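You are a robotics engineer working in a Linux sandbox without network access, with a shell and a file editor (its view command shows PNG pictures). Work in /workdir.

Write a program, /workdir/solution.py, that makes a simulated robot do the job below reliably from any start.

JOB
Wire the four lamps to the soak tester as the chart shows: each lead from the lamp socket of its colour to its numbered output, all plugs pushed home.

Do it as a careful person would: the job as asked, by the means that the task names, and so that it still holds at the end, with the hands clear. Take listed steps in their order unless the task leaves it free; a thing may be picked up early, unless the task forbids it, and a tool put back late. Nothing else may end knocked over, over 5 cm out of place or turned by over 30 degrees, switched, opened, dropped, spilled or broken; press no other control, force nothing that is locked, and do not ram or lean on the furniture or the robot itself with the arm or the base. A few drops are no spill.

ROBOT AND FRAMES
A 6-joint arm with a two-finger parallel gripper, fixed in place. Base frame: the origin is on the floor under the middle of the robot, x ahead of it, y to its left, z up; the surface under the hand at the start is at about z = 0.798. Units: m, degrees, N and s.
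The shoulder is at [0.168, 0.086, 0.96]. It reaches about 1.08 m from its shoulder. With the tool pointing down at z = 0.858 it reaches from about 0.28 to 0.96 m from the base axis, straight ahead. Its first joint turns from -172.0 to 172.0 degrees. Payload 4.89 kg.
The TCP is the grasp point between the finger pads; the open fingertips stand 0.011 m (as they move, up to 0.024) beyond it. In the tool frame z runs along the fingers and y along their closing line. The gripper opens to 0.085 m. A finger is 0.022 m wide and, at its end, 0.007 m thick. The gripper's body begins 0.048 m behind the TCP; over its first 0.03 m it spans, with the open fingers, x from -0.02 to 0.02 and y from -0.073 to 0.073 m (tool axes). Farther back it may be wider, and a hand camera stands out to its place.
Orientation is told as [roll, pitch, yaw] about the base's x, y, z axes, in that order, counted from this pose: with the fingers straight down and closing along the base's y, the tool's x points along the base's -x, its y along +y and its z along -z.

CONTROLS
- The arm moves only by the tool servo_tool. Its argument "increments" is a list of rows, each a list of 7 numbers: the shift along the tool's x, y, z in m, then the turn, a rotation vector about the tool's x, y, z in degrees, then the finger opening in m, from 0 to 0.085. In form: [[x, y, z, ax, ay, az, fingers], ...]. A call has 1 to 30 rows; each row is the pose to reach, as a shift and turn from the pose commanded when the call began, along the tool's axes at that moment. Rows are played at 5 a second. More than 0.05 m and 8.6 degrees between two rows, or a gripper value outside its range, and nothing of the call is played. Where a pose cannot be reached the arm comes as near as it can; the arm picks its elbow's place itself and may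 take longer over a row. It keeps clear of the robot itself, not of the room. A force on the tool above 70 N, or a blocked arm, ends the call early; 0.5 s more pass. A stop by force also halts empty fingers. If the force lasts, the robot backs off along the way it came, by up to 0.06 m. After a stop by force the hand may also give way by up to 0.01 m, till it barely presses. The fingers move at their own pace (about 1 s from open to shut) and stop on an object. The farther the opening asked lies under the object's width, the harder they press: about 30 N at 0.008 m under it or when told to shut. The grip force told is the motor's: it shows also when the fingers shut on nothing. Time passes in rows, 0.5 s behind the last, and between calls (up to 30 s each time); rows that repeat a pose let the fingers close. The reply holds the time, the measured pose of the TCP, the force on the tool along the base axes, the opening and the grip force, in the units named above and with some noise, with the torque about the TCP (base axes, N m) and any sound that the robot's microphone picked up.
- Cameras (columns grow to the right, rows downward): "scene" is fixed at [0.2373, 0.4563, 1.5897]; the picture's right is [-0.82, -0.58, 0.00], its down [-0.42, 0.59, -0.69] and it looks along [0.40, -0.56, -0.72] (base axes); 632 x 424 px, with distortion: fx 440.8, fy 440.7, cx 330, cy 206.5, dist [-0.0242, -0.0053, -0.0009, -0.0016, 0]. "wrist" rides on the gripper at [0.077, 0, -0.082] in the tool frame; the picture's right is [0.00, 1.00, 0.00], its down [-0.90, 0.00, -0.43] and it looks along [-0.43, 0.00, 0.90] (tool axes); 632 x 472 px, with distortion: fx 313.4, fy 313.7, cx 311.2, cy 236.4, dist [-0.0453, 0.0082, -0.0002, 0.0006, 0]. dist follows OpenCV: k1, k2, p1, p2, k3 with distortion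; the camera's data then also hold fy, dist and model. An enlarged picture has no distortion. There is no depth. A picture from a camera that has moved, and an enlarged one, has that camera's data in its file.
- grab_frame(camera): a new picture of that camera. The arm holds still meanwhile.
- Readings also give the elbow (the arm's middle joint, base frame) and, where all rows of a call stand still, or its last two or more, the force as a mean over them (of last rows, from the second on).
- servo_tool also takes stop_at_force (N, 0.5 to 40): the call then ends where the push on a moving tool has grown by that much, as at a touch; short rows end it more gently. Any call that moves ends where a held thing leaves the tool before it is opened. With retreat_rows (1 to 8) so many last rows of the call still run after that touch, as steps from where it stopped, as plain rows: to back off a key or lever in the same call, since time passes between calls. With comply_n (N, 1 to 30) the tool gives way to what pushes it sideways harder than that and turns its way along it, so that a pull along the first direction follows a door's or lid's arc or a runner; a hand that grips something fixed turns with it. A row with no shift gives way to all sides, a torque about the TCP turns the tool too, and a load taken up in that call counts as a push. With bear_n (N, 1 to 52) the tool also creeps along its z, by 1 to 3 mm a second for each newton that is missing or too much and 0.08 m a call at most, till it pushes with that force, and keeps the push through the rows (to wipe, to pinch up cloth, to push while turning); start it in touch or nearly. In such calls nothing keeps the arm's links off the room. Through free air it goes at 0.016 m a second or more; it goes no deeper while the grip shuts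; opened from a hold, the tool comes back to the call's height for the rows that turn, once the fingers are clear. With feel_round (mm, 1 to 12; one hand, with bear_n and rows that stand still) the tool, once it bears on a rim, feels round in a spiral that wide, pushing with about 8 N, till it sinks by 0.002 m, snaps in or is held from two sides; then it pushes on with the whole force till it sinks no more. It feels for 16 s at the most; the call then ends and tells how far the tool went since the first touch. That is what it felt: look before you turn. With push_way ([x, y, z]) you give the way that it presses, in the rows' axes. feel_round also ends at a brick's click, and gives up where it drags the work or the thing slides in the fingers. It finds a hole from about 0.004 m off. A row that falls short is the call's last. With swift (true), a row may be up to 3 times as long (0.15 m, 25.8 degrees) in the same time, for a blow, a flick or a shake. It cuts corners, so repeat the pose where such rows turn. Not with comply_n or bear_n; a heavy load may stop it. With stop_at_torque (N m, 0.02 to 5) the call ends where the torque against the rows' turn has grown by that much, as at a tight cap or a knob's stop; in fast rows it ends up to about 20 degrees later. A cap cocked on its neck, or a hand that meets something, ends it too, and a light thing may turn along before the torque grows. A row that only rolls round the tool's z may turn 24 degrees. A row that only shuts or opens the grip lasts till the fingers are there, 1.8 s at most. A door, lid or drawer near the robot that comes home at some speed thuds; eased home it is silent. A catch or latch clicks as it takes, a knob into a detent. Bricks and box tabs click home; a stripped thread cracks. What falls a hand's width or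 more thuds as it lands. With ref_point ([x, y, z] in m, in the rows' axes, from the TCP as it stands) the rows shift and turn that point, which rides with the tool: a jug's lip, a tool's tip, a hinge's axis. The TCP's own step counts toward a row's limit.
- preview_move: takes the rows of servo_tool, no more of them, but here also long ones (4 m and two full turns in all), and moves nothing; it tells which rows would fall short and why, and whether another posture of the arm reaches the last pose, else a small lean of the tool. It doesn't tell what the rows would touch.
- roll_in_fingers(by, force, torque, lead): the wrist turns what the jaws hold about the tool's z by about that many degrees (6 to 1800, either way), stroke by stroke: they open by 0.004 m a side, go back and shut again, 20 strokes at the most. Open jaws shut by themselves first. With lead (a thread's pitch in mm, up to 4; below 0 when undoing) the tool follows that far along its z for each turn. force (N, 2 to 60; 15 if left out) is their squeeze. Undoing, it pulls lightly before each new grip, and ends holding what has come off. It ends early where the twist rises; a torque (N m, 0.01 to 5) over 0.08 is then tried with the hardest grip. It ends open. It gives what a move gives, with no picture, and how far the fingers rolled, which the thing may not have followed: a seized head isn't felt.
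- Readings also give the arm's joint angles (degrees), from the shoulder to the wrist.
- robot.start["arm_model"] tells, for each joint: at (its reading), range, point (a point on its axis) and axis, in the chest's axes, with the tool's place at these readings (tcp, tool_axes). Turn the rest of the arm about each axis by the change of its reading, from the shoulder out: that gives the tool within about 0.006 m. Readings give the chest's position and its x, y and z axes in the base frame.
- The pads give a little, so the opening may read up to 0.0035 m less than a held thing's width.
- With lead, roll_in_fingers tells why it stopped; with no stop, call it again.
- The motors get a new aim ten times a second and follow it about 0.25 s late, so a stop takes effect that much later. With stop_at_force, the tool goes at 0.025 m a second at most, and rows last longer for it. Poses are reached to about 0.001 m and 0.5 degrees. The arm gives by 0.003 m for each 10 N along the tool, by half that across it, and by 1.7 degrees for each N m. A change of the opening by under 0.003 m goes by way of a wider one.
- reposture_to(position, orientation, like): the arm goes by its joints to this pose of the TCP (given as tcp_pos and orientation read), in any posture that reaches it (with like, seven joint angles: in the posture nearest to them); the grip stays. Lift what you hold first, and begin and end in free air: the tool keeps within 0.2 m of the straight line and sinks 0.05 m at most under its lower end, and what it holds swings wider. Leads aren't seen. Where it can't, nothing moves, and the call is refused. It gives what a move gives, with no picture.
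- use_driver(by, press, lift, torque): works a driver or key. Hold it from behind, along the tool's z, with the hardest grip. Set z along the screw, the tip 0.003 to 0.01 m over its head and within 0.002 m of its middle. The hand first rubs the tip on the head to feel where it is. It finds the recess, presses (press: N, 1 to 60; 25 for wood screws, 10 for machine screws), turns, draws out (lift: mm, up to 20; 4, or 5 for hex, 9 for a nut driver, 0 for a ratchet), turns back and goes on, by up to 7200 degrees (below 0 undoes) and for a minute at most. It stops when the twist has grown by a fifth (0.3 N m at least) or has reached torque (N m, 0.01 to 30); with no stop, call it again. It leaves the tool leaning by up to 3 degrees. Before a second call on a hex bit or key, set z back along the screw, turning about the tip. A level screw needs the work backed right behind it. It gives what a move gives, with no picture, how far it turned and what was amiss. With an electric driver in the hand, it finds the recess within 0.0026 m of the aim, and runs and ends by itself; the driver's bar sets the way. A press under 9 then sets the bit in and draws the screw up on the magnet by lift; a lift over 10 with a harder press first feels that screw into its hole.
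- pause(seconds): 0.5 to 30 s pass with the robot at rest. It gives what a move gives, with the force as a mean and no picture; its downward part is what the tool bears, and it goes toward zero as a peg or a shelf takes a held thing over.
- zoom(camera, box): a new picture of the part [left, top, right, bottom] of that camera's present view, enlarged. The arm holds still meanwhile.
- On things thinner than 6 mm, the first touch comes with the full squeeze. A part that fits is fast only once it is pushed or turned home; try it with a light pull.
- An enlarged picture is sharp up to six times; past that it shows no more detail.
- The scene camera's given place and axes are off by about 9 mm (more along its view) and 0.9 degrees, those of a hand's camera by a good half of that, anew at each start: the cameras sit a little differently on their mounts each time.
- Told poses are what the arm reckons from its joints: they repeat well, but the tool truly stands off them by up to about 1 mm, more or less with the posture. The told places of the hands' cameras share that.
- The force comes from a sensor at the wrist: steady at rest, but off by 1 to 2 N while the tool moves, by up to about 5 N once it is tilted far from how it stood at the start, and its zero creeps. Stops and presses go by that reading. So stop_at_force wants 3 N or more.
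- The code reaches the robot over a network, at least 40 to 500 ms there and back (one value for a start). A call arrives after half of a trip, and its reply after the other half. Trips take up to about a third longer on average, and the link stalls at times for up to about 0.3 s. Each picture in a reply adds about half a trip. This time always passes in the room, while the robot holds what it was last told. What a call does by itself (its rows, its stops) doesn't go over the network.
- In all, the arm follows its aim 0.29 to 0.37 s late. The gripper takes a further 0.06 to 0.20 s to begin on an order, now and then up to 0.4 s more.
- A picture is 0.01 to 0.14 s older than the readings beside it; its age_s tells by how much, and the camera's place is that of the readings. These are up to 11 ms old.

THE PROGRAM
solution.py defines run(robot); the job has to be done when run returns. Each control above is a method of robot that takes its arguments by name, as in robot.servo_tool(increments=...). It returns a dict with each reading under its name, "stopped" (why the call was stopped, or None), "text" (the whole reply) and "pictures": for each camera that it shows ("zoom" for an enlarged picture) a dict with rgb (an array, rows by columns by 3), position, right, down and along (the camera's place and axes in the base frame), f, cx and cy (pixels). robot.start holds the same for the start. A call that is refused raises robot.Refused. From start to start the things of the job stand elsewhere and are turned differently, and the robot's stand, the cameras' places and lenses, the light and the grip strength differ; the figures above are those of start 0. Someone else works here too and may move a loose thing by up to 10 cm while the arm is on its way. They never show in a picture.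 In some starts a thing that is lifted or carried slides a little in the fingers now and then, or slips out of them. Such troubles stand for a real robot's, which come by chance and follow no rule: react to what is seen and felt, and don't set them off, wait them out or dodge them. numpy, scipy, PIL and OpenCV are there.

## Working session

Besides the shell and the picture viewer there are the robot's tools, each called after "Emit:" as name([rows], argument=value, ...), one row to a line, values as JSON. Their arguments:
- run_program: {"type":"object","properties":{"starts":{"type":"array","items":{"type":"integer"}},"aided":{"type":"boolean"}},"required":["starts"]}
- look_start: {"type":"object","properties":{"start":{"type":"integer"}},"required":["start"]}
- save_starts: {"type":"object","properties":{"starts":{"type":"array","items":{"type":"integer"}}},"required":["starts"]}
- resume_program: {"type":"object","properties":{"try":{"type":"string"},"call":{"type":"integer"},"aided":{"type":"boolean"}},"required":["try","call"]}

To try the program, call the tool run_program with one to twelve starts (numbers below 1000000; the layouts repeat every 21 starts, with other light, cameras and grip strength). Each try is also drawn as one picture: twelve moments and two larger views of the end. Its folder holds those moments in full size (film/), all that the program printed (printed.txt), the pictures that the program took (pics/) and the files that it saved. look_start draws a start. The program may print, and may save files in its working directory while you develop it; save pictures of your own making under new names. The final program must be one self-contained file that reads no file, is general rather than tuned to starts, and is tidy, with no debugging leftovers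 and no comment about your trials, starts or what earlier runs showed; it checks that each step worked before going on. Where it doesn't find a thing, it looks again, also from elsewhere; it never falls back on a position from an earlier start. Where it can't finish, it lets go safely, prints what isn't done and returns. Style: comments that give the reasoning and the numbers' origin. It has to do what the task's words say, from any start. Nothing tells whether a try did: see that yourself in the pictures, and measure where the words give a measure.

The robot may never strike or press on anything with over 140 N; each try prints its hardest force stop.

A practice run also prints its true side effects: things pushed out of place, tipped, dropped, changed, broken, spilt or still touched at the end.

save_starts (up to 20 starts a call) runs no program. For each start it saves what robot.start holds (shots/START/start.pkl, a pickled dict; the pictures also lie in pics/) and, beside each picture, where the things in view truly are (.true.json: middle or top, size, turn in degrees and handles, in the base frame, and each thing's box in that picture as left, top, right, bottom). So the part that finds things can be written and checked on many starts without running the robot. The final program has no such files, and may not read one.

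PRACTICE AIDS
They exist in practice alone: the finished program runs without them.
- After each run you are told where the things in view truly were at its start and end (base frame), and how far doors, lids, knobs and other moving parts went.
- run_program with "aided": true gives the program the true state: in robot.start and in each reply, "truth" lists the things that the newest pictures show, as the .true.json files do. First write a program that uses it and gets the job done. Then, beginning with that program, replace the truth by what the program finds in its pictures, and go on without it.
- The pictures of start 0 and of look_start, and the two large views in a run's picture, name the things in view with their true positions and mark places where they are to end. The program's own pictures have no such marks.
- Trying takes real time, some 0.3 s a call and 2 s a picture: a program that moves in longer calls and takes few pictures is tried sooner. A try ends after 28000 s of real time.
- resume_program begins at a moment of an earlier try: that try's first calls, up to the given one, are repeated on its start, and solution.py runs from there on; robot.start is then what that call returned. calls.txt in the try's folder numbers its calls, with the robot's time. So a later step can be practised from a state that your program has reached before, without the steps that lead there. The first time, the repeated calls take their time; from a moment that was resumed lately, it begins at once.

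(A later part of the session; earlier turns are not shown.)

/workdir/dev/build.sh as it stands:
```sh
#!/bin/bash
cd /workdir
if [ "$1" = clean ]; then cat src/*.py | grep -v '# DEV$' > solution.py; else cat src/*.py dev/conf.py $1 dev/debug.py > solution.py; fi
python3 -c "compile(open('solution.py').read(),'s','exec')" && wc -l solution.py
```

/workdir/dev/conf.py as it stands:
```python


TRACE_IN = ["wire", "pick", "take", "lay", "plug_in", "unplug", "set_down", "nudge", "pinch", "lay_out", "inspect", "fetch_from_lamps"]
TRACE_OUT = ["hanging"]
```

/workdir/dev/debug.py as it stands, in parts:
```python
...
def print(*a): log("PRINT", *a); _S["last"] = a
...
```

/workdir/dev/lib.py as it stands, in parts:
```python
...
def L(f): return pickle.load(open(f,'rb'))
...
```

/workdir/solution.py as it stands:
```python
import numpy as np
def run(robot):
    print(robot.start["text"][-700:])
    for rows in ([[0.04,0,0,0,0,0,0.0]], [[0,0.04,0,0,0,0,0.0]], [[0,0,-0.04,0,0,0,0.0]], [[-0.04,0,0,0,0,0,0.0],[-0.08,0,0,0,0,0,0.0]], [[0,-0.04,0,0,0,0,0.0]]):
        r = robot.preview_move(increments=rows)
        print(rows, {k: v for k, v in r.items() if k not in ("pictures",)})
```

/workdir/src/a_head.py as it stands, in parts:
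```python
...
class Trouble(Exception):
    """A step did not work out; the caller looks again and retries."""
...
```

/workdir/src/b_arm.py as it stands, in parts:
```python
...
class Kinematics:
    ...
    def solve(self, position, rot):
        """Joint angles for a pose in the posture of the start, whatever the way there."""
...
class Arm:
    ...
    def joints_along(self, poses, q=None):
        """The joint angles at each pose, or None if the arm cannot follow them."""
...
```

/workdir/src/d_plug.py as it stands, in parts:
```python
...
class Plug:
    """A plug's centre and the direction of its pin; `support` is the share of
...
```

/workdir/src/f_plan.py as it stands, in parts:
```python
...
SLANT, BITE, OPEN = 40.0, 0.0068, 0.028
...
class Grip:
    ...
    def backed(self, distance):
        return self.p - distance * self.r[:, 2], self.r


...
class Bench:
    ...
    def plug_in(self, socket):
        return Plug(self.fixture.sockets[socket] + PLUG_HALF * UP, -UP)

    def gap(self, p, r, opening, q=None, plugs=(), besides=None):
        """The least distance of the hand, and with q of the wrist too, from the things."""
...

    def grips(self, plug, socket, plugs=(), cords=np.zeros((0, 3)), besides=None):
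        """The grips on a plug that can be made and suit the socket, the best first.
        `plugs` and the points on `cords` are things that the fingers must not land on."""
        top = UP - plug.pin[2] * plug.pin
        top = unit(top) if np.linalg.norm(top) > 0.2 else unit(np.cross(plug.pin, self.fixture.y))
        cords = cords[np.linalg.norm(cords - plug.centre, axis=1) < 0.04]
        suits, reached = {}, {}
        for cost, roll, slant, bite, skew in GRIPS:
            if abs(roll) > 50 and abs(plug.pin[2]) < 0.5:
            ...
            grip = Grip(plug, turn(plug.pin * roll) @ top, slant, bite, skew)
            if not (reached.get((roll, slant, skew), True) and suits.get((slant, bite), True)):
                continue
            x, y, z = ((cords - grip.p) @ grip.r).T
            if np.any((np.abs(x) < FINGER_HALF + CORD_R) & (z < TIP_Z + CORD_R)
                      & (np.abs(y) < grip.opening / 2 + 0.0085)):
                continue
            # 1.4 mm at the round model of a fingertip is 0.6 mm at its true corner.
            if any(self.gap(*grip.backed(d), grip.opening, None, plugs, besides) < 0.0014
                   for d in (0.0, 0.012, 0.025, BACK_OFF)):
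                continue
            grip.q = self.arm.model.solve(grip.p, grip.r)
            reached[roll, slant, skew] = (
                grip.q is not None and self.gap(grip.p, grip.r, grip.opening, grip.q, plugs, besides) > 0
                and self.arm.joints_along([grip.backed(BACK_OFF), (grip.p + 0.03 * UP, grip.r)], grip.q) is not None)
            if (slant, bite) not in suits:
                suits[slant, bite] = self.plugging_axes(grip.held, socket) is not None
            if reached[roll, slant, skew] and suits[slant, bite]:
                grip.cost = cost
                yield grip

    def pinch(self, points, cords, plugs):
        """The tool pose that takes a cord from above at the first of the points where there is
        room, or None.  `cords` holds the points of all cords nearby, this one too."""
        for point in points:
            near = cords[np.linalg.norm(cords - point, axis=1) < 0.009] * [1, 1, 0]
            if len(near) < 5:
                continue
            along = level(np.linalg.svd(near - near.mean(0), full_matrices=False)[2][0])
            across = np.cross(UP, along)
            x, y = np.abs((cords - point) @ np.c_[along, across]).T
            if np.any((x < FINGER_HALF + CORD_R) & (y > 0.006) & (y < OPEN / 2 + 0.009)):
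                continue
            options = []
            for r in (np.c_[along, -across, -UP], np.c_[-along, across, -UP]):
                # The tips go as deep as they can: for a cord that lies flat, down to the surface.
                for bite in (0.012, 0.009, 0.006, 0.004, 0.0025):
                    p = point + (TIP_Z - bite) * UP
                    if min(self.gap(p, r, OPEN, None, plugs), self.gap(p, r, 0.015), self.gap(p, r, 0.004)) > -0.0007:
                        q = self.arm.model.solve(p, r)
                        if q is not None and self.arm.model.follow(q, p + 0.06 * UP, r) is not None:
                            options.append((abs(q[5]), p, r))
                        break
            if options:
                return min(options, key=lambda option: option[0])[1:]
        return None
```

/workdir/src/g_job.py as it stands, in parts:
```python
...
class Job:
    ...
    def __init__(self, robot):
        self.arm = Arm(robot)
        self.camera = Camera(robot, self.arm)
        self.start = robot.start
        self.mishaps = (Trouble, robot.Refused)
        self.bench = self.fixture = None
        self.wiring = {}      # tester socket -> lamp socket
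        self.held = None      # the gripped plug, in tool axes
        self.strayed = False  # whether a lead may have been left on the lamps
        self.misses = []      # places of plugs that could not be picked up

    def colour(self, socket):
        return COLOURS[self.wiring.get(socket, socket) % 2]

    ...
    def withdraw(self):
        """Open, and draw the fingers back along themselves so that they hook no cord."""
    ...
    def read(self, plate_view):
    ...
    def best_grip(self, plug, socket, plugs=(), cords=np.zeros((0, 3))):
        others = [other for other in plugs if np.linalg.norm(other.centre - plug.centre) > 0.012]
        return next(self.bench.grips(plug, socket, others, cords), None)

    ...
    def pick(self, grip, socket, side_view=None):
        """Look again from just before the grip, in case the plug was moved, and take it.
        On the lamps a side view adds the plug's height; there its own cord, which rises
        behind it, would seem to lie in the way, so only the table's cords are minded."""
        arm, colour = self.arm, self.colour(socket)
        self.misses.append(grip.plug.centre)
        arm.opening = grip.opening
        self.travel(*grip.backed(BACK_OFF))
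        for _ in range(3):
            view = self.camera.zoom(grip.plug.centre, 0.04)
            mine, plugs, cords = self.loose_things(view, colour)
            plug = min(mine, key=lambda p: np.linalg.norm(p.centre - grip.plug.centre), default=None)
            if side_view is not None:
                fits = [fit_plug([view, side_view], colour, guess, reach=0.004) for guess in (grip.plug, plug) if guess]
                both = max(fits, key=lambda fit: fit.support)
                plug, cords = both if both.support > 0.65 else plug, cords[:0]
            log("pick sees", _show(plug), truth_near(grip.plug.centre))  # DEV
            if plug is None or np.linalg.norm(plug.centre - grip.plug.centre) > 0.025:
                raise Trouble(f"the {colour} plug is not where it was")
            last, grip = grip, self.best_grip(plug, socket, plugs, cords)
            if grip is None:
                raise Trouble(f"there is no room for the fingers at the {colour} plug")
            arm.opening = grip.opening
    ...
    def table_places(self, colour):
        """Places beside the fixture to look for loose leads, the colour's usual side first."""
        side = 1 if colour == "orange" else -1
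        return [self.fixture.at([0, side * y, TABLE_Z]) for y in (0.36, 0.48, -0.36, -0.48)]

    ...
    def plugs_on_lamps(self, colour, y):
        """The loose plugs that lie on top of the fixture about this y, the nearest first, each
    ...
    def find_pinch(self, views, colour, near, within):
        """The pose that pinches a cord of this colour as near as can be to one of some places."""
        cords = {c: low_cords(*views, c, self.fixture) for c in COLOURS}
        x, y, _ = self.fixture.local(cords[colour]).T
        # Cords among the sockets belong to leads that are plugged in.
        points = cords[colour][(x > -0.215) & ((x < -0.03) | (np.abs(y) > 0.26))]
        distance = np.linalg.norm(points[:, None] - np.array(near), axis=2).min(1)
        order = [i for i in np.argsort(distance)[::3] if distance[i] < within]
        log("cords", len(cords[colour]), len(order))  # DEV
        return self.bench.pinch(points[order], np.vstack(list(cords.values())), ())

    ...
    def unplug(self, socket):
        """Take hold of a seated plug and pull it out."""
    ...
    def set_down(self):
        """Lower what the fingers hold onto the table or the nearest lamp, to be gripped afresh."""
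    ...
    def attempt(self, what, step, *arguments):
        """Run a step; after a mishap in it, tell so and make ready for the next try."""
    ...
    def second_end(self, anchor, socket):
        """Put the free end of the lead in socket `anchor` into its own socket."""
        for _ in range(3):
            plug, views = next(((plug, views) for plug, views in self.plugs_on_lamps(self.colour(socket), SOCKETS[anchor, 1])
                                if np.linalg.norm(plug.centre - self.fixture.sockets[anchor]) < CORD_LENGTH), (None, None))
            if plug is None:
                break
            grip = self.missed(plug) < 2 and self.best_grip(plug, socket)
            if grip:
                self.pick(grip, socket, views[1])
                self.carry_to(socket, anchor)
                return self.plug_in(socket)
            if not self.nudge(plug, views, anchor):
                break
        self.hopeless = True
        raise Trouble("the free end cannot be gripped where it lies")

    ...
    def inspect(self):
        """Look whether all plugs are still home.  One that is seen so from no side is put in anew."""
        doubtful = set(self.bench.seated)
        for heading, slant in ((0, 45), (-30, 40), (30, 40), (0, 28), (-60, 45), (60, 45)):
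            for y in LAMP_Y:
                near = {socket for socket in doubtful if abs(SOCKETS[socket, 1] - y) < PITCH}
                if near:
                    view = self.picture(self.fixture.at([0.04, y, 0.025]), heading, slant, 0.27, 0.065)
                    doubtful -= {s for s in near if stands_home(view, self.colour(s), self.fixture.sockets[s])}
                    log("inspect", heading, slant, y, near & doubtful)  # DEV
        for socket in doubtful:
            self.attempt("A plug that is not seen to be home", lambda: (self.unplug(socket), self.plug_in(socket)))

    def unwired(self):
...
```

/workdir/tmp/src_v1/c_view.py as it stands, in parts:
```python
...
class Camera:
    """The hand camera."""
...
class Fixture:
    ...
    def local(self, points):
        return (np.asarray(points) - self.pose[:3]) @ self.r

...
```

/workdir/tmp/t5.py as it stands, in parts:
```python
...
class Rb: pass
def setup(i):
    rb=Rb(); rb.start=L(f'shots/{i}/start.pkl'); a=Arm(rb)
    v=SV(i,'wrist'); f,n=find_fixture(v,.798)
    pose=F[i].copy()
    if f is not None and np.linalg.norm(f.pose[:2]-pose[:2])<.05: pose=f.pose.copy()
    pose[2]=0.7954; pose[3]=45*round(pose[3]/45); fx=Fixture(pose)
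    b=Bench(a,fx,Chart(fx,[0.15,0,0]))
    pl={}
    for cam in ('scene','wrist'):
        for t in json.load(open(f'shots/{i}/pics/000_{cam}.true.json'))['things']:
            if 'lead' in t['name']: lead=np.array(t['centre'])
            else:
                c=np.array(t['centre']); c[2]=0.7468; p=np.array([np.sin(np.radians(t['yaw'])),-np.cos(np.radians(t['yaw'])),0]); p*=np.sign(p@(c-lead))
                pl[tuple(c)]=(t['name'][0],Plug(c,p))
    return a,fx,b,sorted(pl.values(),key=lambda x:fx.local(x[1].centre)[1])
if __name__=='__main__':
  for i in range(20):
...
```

```bash
cd /workdir && python3 - <<'E'
import re
p='src/g_job.py'; s=open(p).read()
s=s.replace('''        self.misses = []      # places of plugs that could not be picked up
''','''        self.misses = []      # places of plugs that could not be picked up
        self.stuck = False    # whether a plugged lead's free end lies where it cannot be had
''')
s=s.replace('self.hopeless','self.stuck')
s=s.replace('''        for _ in range(3):
            plug, views = next(((plug, views) for plug, views in self.plugs_on_lamps(self.colour(socket), SOCKETS[anchor, 1])
                                if np.linalg.norm(plug.centre - self.fixture.sockets[anchor]) < CORD_LENGTH), (None, None))
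            if plug is None:
                break
''','''        for _ in range(3):
            for plug, views in self.plugs_on_lamps(self.colour(socket), SOCKETS[anchor, 1]):
                if np.linalg.norm(plug.centre - self.fixture.sockets[anchor]) < CORD_LENGTH:
                    break
            else:
                break
''')
s=s.replace('''            self.attempt("A plug that is not seen to be home", lambda: (self.unplug(socket), self.plug_in(socket)))
''','''            self.attempt("A plug that is not seen to be home", self.replug, socket)

    def replug(self, socket):
        self.unplug(socket)
        self.plug_in(socket)
''')
s=s.replace("return self.bench.pinch(points[order], np.vstack(list(cords.values())), ())","return self.bench.pinch(points[order], np.vstack(list(cords.values())))")
open(p,'w').write(s)
p='src/f_plan.py'; s=open(p).read()
s=s.replace("def grips(self, plug, socket, plugs=(), cords=np.zeros((0, 3)), besides=None):","def grips(self, plug, socket, plugs=(), cords=np.zeros((0, 3))):")
s=s.replace("grip.opening, None, plugs, besides)","grip.opening, None, plugs)").replace("grip.q, plugs, besides)","grip.q, plugs)")
s=s.replace("def pinch(self, points, cords, plugs):","def pinch(self, points, cords):")
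s=s.replace("if min(self.gap(p, r, OPEN, None, plugs), self.gap(p, r, 0.015), self.gap(p, r, 0.004)) > -0.0007:","if min(self.gap(p, r, opening) for opening in (OPEN, 0.015, 0.004)) > -0.0007:")
open(p,'w').write(s)
E
cat > dev/lint.py <<'E'
"""poor man's lint: undefined globals, unknown self attributes, unused defs, long lines"""
import ast,builtins,sys,dis,types,re
src=open('/workdir/solution.py').read()
code=compile(src,'s','exec'); g={}; exec(code,g)
def walk(c):
    for i in dis.get_instructions(c):
        if i.opname in('LOAD_GLOBAL',) and i.argval not in g and not hasattr(builtins,i.argval): print('undefined',i.argval,c.co_name,i.positions.lineno)
    for k in c.co_consts:
        if isinstance(k,types.CodeType): walk(k)
walk(code)
t=ast.parse(src)
defined=set()
for n in ast.walk(t):
    if isinstance(n,ast.FunctionDef): defined.add(n.name)
    if isinstance(n,ast.Attribute) and isinstance(n.ctx,ast.Store): defined.add(n.attr)
    if isinstance(n,ast.ClassDef):
        for b in n.body:
            if isinstance(b,ast.Assign):
                for x in ast.walk(b.targets[0]):
                    if isinstance(x,ast.Name): defined.add(x.id)
for n in ast.walk(t):
    if isinstance(n,ast.Attribute):
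        v=n.value; name=v.id if isinstance(v,ast.Name) else v.attr if isinstance(v,ast.Attribute) else None
        if name in('self','arm','bench','camera','fixture','model','held','plug','grip','view') and n.attr not in defined: print('attr?',name,n.attr,n.lineno)
for n in list(defined)+[k for k in g if not k.startswith('__')]:
    if len(re.findall(r'\b'+n+r'\b',src))<2 and not n.startswith('__'): print('unused',n)
for n in ast.walk(t):
    if isinstance(n,ast.FunctionDef):
        names=[x for x in ast.walk(n) if isinstance(x,ast.Name)]
        loads={x.id for x in names if isinstance(x.ctx,ast.Load)}
        for x in {x.id for x in names if isinstance(x.ctx,ast.Store)}|{a.arg for a in n.args.args}:
            if x not in loads and x not in('_','self'): print('unused local',n.name,x)
for i,l in enumerate(src.splitlines(),1):
    if len(l)>120: print('long',i,len(l))
E
dev/build.sh clean; python3 dev/lint.py; python3 tmp/t5.py
```

```text
1740 solution.py
unused SLEEVE
unused local fetch_from_lamps top
long 794 121
long 1422 122
start 0 10 J1 [-0.535   0.2544  0.1645]
   b near (-0.17,-0.39) 0.0  (-0.07,-0.35) 2.1  (-0.14,-0.30) 0.0 
   b far  (+0.21,-0.39) 0.0 
   o near (-0.12,+0.28) 1.1  (-0.21,+0.31) 0.0  (-0.20,+0.37) 0.0 
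   o far  (+0.18,+0.28) 4.8  (+0.08,+0.32) 1.5  (+0.09,+0.38) 1.5 
   axes [0, 0, 0, 0, 0, 0, 0, 0, -68, -60, -60, -60, -60, -60, -60, -60] 0.4
start 1 10 J1 [-0.583   0.1051  0.1645]
   b near (-0.07,-0.34) 0.0  (-0.21,-0.30) 0.0 
   b far  (+0.21,-0.33) 0.0  (+0.08,-0.30) 0.0 
   o near (-0.19,+0.30) 0.0  (-0.07,+0.36) 0.0  (-0.15,+0.47) 0.0 
   o far  (+0.10,+0.28) 4.3  (+0.11,+0.34) 1.0  (+0.22,+0.38) 1.5 
   axes [0, 0, 0, 0, 0, 0, 0, 0, -68, -60, -60, -60, -60, -60, -60, -60] 0.3
start 2 10 J1 [-0.5302  0.1116  0.1647]
   b near (-0.18,-0.36) 0.0  (-0.11,-0.35) 0.0 
   b far  (+0.11,-0.38) 0.0  (+0.18,-0.37) 0.0 
   o near (-0.21,+0.29) 1.1  (-0.13,+0.35) 0.0  (-0.20,+0.35) 0.0 
   o far  (+0.15,+0.28) 3.2  (+0.08,+0.28) 3.7  (+0.09,+0.38) 1.5 
   axes [0, 0, 0, 0, 0, 0, 0, 0, -68, -60, -60, -60, -60, -60, -60, -60] 0.3
start 3 10 J1 [-0.4861  0.1561  0.1645]
   b near (-0.18,-0.34) 0.0  (-0.18,-0.30) 0.5 
   b far  (+0.11,-0.34) 0.0  (+0.11,-0.29) 2.2 
   o near (-0.19,+0.28) ---  (-0.17,+0.35) 0.0  (-0.12,+0.46) 0.0 
   o far  (+0.10,+0.29) 7.5  (+0.12,+0.33) 1.5  (+0.16,+0.37) 1.5 
   axes [0, 0, 0, 0, 0, 0, 0, 0, -68, -60, -60, -60, -60, -60, -60, -60] 0.9
start 4 10 J1 [-0.4786  0.1566  0.1644]
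   b near (-0.19,-0.34) 0.0  (-0.11,-0.32) 0.0 
   b far  (+0.10,-0.32) 0.0  (+0.19,-0.29) 2.2 
   o near (-0.20,+0.28) 1.1  (-0.08,+0.31) 0.0  (-0.13,+0.37) 0.0 
   o far  (+0.21,+0.28) 4.2  (+0.10,+0.29) 7.5  (+0.16,+0.33) 1.5 
   axes [0, -12, 0, 0, 0, 0, 0, 0, -68, -60, -60, -60, -60, -60, -60, -60] 0.7
start 5 10 J1 [-0.6638  0.2043  0.1644]
   b near (-0.21,-0.35) 0.0  (-0.23,-0.31) 0.0 
   b far  (+0.08,-0.35) 0.0  (+0.06,-0.31) 0.0 
   o near (-0.21,+0.29) 1.0  (-0.14,+0.34) 0.0  (-0.17,+0.37) 0.0 
   o far  (+0.08,+0.30) 1.5  (+0.14,+0.33) 1.5  (+0.12,+0.39) 1.5 
   axes [0, 0, 0, 0, 0, 0, 0, 0, -68, -60, -60, -60, -60, -60, -60, -60] 0.2
start 6 10 J1 [-0.6359  0.0601  0.1645]
   b near (-0.15,-0.34) 0.0  (-0.17,-0.30) 0.0 
   b far  (+0.14,-0.34) 0.0  (+0.13,-0.30) 1.1 
   o near (-0.18,+0.29) 1.1  (-0.08,+0.36) 0.0  (-0.18,+0.38) 0.0 
   o far  (+0.12,+0.30) 3.7  (+0.20,+0.30) 2.1  (+0.11,+0.36) 1.5 
   axes [0, 0, 0, 0, 0, 0, 0, 0, -68, -60, -60, -60, -60, -60, -60, -60] 0.3
start 7 10 J1 [-0.5294  0.1164  0.1648]
   b near (-0.18,-0.32) 0.0  (-0.09,-0.29) 0.0 
   b far  (+0.11,-0.32) 0.0  (+0.20,-0.31) 1.1 
   o near (-0.20,+0.29) 0.0  (-0.12,+0.30) 0.0  (-0.06,+0.36) 0.0 
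   o far  (+0.21,+0.29) 2.1  (+0.17,+0.34) 1.5  (+0.08,+0.39) 1.5 
   axes [0, 0, 0, 0, 0, 0, 0, 0, -68, -60, -60, -60, -60, -60, -60, -60] 0.2
start 8 10 J1 [-0.5299  0.2089  0.1646]
   b near (-0.13,-0.34) 0.0  (-0.06,-0.29) 1.0 
   b far  (+0.15,-0.39) 0.5  (+0.24,-0.27) 2.1 
   o near (-0.10,+0.31) 0.0  (-0.17,+0.34) 0.0  (-0.07,+0.38) 0.0 
   o far  (+0.11,+0.28) 3.2  (+0.20,+0.33) 1.5  (+0.21,+0.45) 1.5 
   axes [0, 0, 0, 0, 0, 0, 0, 0, -68, -60, -60, -60, -60, -60, -60, -60] 0.3
start 9 10 J1 [-0.6012  0.1494  0.1648]
   b near (-0.10,-0.32) 0.0  (-0.19,-0.31) 0.0 
   b far  (+0.19,-0.34) 0.0  (+0.10,-0.29) 1.1 
   o near (-0.20,+0.30) 0.0  (-0.19,+0.35) 0.0  (-0.07,+0.40) 0.0 
   o far  (+0.10,+0.30) 2.6  (+0.10,+0.34) 1.5  (+0.23,+0.37) 1.0 
   axes [0, 0, 0, 0, 0, 0, 0, 0, -68, -60, -60, -60, -60, -60, -60, -60] 0.2
start 10 10 J1 [-0.5038  0.167   0.1646]
   b near (-0.21,-0.34) 0.0  (-0.18,-0.31) 0.0 
   b far  (+0.08,-0.34) 0.0  (+0.11,-0.29) 2.2 
   o near (-0.20,+0.29) 2.1  (-0.09,+0.34) 0.0  (-0.19,+0.34) 0.0 
   o far  (+0.10,+0.28) 7.5  (+0.19,+0.30) 2.6  (+0.10,+0.40) 1.5 
   axes [0, 0, 0, 0, 0, 0, 0, 0, -68, -60, -60, -60, -60, -60, -60, -60] 0.6
start 11 10 J1 [-0.586   0.2071  0.1646]
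   b near (-0.10,-0.33) 1.5  (-0.08,-0.29) 2.1 
   b far  (+0.18,-0.35) 0.0  (+0.21,-0.27) 5.0 
   o near (-0.19,+0.28) 2.2  (-0.05,+0.35) 0.0  (-0.10,+0.39) 0.0 
   o far  (+0.11,+0.28) ---  (+0.23,+0.36) 1.5  (+0.19,+0.44) 1.5 
   axes [0, 0, 0, 0, 0, 0, 0, 0, -68, -60, -60, -60, -60, -60, -60, -60] 0.7
start 12 10 J1 [-0.5354  0.1671  0.1645]
   b near (-0.20,-0.30) 0.0  (-0.09,-0.28) 1.0 
   b far  (+0.08,-0.34) 0.0  (+0.20,-0.30) 3.3 
   o near (-0.11,+0.29) 0.0  (-0.21,+0.31) 0.0  (-0.20,+0.38) 0.0 
   o far  (+0.18,+0.34) 1.5  (+0.08,+0.35) 1.5  (+0.09,+0.40) 1.5 
   axes [0, 0, 0, 0, 0, 0, 0, 0, -68, -60, -60, -60, -60, -60, -60, -60] 0.3
start 13 10 J1 [-0.55    0.1657  0.1646]
   b near (-0.16,-0.34) 0.0  (-0.17,-0.30) 0.0 
   b far  (+0.13,-0.33) 0.0  (+0.12,-0.29) 2.2 
   o near (-0.18,+0.31) 0.0  (-0.18,+0.34) 0.0  (-0.11,+0.39) 0.0 
   o far  (+0.11,+0.29) 3.7  (+0.11,+0.34) 1.5  (+0.18,+0.43) 1.5 
   axes [0, 0, 0, 0, 0, 0, 0, 0, -68, -60, -60, -60, -60, -60, -60, -60] 0.3
start 14 10 J1 [-0.486   0.111   0.1646]
   b near (-0.19,-0.33) 0.0  (-0.18,-0.28) 2.1 
   b far  (+0.10,-0.34) 0.0  (+0.12,-0.28) 3.3 
   o near (-0.11,+0.29) 0.0  (-0.09,+0.34) 0.0  (-0.19,+0.40) 0.0 
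   o far  (+0.18,+0.32) 2.6  (+0.19,+0.39) 1.5  (+0.10,+0.40) 1.5 
   axes [0, 0, 0, 0, 0, 0, 0, 0, -68, -60, -60, -60, -60, -60, -60, -60] 0.3
start 15 10 J1 [-0.5777  0.2104  0.1648]
   b near (-0.20,-0.32) 0.0  (-0.08,-0.29) 1.5 
   b far  (+0.21,-0.36) 0.5  (+0.09,-0.33) 0.0 
   o near (-0.16,+0.29) 1.1  (-0.07,+0.32) 0.0  (-0.13,+0.38) 0.0 
   o far  (+0.14,+0.28) ---  (+0.22,+0.34) 1.5  (+0.15,+0.49) 1.5 
   axes [0, 0, 0, 0, 0, 0, 0, 0, -68, -60, -60, -60, -60, -60, -60, -60] 0.5
start 16 10 J1 [-0.5075  0.1497  0.1646]
   b near (-0.07,-0.33) 0.0  (-0.21,-0.32) 0.0 
   b far  (+0.06,-0.39) 0.5  (+0.21,-0.26) 2.2 
   o near (-0.20,+0.30) 0.0  (-0.11,+0.33) 0.0  (-0.17,+0.39) 0.0 
   o far  (+0.09,+0.27) ---  (+0.17,+0.29) 2.6  (+0.12,+0.35) 1.5 
   axes [0, 0, 0, 0, 0, 0, 0, 0, -68, -60, -60, -60, -60, -60, -60, -60] 0.5
start 17 10 J1 [-0.5871  0.0616  0.1647]
   b near (-0.19,-0.34) 0.0  (-0.12,-0.30) 1.1 
   b far  (+0.10,-0.32) 0.0  (+0.17,-0.26) --- 
   o near (-0.16,+0.29) 1.1  (-0.17,+0.34) 0.0  (-0.21,+0.38) 0.0 
   o far  (+0.13,+0.30) 3.7  (+0.12,+0.33) 1.5  (+0.08,+0.40) 1.5 
   axes [0, 0, 0, 0, 0, 0, 0, 0, -68, -60, -60, -60, -60, -60, -60, -60] 0.6
start 18 10 J1 [-0.5284  0.1586  0.1647]
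   b near (-0.20,-0.34) 0.0  (-0.10,-0.30) 0.0 
   b far  (+0.09,-0.35) 0.0  (+0.19,-0.34) 0.5 
   o near (-0.05,+0.29) 0.0  (-0.14,+0.32) 0.0  (-0.13,+0.39) 0.0 
   o far  (+0.15,+0.29) 2.6  (+0.24,+0.34) 1.5  (+0.16,+0.35) 1.5 
   axes [0, 0, 0, 0, 0, 0, 0, 0, -68, -60, -60, -60, -60, -60, -60, -60] 0.2
start 19 10 J1 [-0.5763  0.1943  0.1646]
   b near (-0.08,-0.36) 0.5  (-0.16,-0.31) 0.0 
   b far  (+0.21,-0.33) 0.0  (+0.13,-0.31) 0.5 
   o near (-0.16,+0.27) ---  (-0.07,+0.35) 0.0  (-0.15,+0.38) 0.0 
   o far  (+0.20,+0.25) 7.0  (+0.13,+0.30) 4.8  (+0.14,+0.39) 1.5 
   axes [0, 0, 0, 0, 0, 0, 0, 0, -68, -60, -60, -60, -60, -60, -60, -60] 0.9
```

```bash
cd /workdir && cat > tmp/t8.py <<'E'
exec(open('tmp/t5.py').read().split("if __name__")[0])
def log(*a): pass
W={10:0, 8:1, 9:2, 12:3, 11:4, 14:5, 15:6, 13:7}
def play(self,poses,**o):
    j=self.joints_along(poses)
    if j is None: raise Trouble('MOCK unreachable')
    self.q=j[-1]; self.p,self.r=self.aim_p,self.aim_r=poses[-1]; return True
Arm.play=play; Arm.allows=lambda s,p:True; Arm.rest=lambda s,t:None
Job.has_plug=lambda s:True; Job.hanging=lambda s,c,h:h
def mk(i):
    a,fx,b,pl=setup(i); j=Job.__new__(Job); j.arm=a; j.fixture=fx; j.bench=b; j.wiring=W; j.mishaps=(Trouble,)
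    rb=Rb(); rb.start=L(f'shots/{i}/start.pkl'); j.camera=Camera(rb,a); j.camera.zoom=lambda *a:None
    return j,pl
def put(j,p,r):
    j.arm.q=j.arm.model.solve(p,r); j.arm.p,j.arm.r=j.arm.aim_p,j.arm.aim_r=p,r
if __name__=='__main__':
  for i in map(int,sys.argv[1:]):
    j,pl=mk(i); fx=j.fixture; t=time.time(); bad=Counter(); n=0
    for out in range(15,7,-1):
        j.bench.seated={s for o in range(out+1,16) for s in (o,W[o])}
        col=j.colour(out)[0]
        def tr(name,f,*a):
            try: f(*a); return True
            except Trouble as e: bad[f'{name} {e}']+=1; return False
        for c,p in pl:
            if c!=col: continue
            g=j.best_grip(p,out,[o for _,o in pl])
            if g is None or g.cost>4: continue
            if out not in (15,14,12,10,9,8): continue
            n+=1; nm=f'o{out}({fx.local(p.centre)[0]:.2f},{fx.local(p.centre)[1]:.2f})'
            put(j,g.p,g.r); j.held=g.held; j.arm.opening=0
            tr(nm+' lay',j.lay,out,0)
    print(i,n,round(time.time()-t),dict(bad),flush=True)
E
(python3 tmp/t8.py 0 2 4 6 8 10 12 14 16 18 > tmp/o1.txt &  python3 tmp/t8.py 1 3 5 7 9 11 13 15 17 19 > tmp/o2.txt; wait); cat tmp/o1.txt tmp/o2.txt
```

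```text
0 27 4 {}
2 29 4 {}
4 24 5 {}
6 29 4 {}
8 30 4 {}
10 26 5 {}
12 30 3 {}
14 28 5 {}
16 26 5 {}
18 30 3 {}
1 26 3 {}
3 24 6 {}
5 30 3 {}
7 29 3 {}
9 30 3 {}
11 23 6 {}
13 30 3 {}
15 27 5 {}
17 27 5 {}
19 21 7 {}
```

```bash
cd /workdir && cat > tmp/t9.py <<'E'
exec(open('tmp/t8.py').read().split("if __name__")[0])
for i in map(int,sys.argv[1:]):
    j,pl=mk(i); fx=j.fixture; t=time.time(); bad=Counter(); n=0
    def tr(name,f,*a):
        try: f(*a); return True
        except Trouble as e: bad[f'{name} {e}']+=1; return False
    tr('s',j.aim,fx.at([.04,0,0]),0,12,.42)
    for h,s,d in ((-90, 12, 0.42), (-75, 45, 0.19), (0, 45, 0.36)): tr('cal',j.aim,fx.at([.06,0,0]),h,s,d)
    tr('chart',j.aim,fx.at([0.21, -0.04, 0.03]),0,38,.46)
    for out in range(15,7,-1):
        j.bench.seated={s for o in range(out+1,16) for s in (o,W[o])}
        for place in j.table_places(j.colour(out)): tr(f'table{fx.local(place)[1]:.2f}',j.aim,place,90*np.sign(fx.local(place)[1]),18,.35)
        j.bench.seated.add(out); ly=min(LAMP_Y,key=lambda y:abs(y-SOCKETS[out,1]))
        for dy,hd in ((-.025,150),(.025,180),(-.025,100),(.025,230)):
            c=fx.at([-.12,ly+dy,STRIP_Z+PLUG_R]); nm=f'o{out} {dy} {hd}'
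            tr(nm+' top',j.picture,fx.at([-.07,SOCKETS[out,1],STRIP_Z]),0,10,.33,.15)
            tr(nm+' side',j.picture,c,-110,45,.21,.07)
            g=j.best_grip(Plug(c,fx.heading(hd)),W[out])
            if g is None: bad[nm+' nogrip']+=1; continue
            j.arm.opening=g.opening
            if not tr(nm+' travel',j.travel,*g.backed(BACK_OFF)): continue
            put(j,g.p,g.r); j.held=g.held; j.arm.opening=0; n+=1
            tr(nm+' carry',j.carry_to,W[out],out)
            p0=j.arm.aim_p; j.set_down()
            if j.arm.aim_p is p0: bad[nm+' setdown']+=1
            j.withdraw()
    j.bench.seated=set(range(16))
    for heading, slant in ((0, 45), (-30, 40), (30, 40), (0, 28), (-60, 45), (60, 45)):
        for y in LAMP_Y: tr(f'insp{heading},{slant},{y}',j.picture,fx.at([0.04, y, 0.025]), heading, slant, 0.27, 0.065)
    print(i,n,round(time.time()-t),dict(bad),flush=True)
E
(python3 tmp/t9.py 0 2 4 6 8 10 12 14 16 18 > tmp/o1.txt &  python3 tmp/t9.py 1 3 5 7 9 11 13 15 17 19 > tmp/o2.txt; wait); cat tmp/o1.txt tmp/o2.txt | cut -c1-900
```

```text
Traceback (most recent call last):
  File "/workdir/tmp/t9.py", line 1, in <module>
    exec(open('tmp/t8.py').read().split("if __name__")[0])
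    ~~~~^^^^^^^^^^^^^^^^^^^^^^^^^^^^^^^^^^^^^^^^^^^^^^^^^^
  File "<string>", line 1
    exec(open('tmp/t5.py').read().split("
                                        ^
SyntaxError: unterminated string literal (detected at line 1)
Traceback (most recent call last):
  File "/workdir/tmp/t9.py", line 1, in <module>
    exec(open('tmp/t8.py').read().split("if __name__")[0])
    ~~~~^^^^^^^^^^^^^^^^^^^^^^^^^^^^^^^^^^^^^^^^^^^^^^^^^^
  File "<string>", line 1
    exec(open('tmp/t5.py').read().split("
                                        ^
SyntaxError: unterminated string literal (detected at line 1)
```

```bash
cd /workdir && sed -i '1s/.*/exec(open("tmp\/t8.py").read().rsplit("if __na"+"me__",1)[0])/' tmp/t9.py && (python3 tmp/t9.py 0 2 4 6 8 10 12 14 16 18 > tmp/o1.txt &  python3 tmp/t9.py 1 3 5 7 9 11 13 15 17 19 > tmp/o2.txt; wait); cat tmp/o1.txt tmp/o2.txt | cut -c1-900
```

```text
0 32 11 {}
2 32 10 {}
4 32 10 {}
6 32 11 {}
8 32 11 {}
10 32 10 {}
12 32 10 {}
14 32 11 {}
16 32 10 {}
18 32 10 {}
1 32 10 {}
3 32 9 {}
5 32 10 {}
7 32 11 {}
9 32 12 {}
11 32 11 {}
13 32 10 {}
15 32 12 {}
17 32 9 {}
19 32 11 {}
```

```bash
cd /workdir && dev/build.sh
```

```text
1816 solution.py
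```

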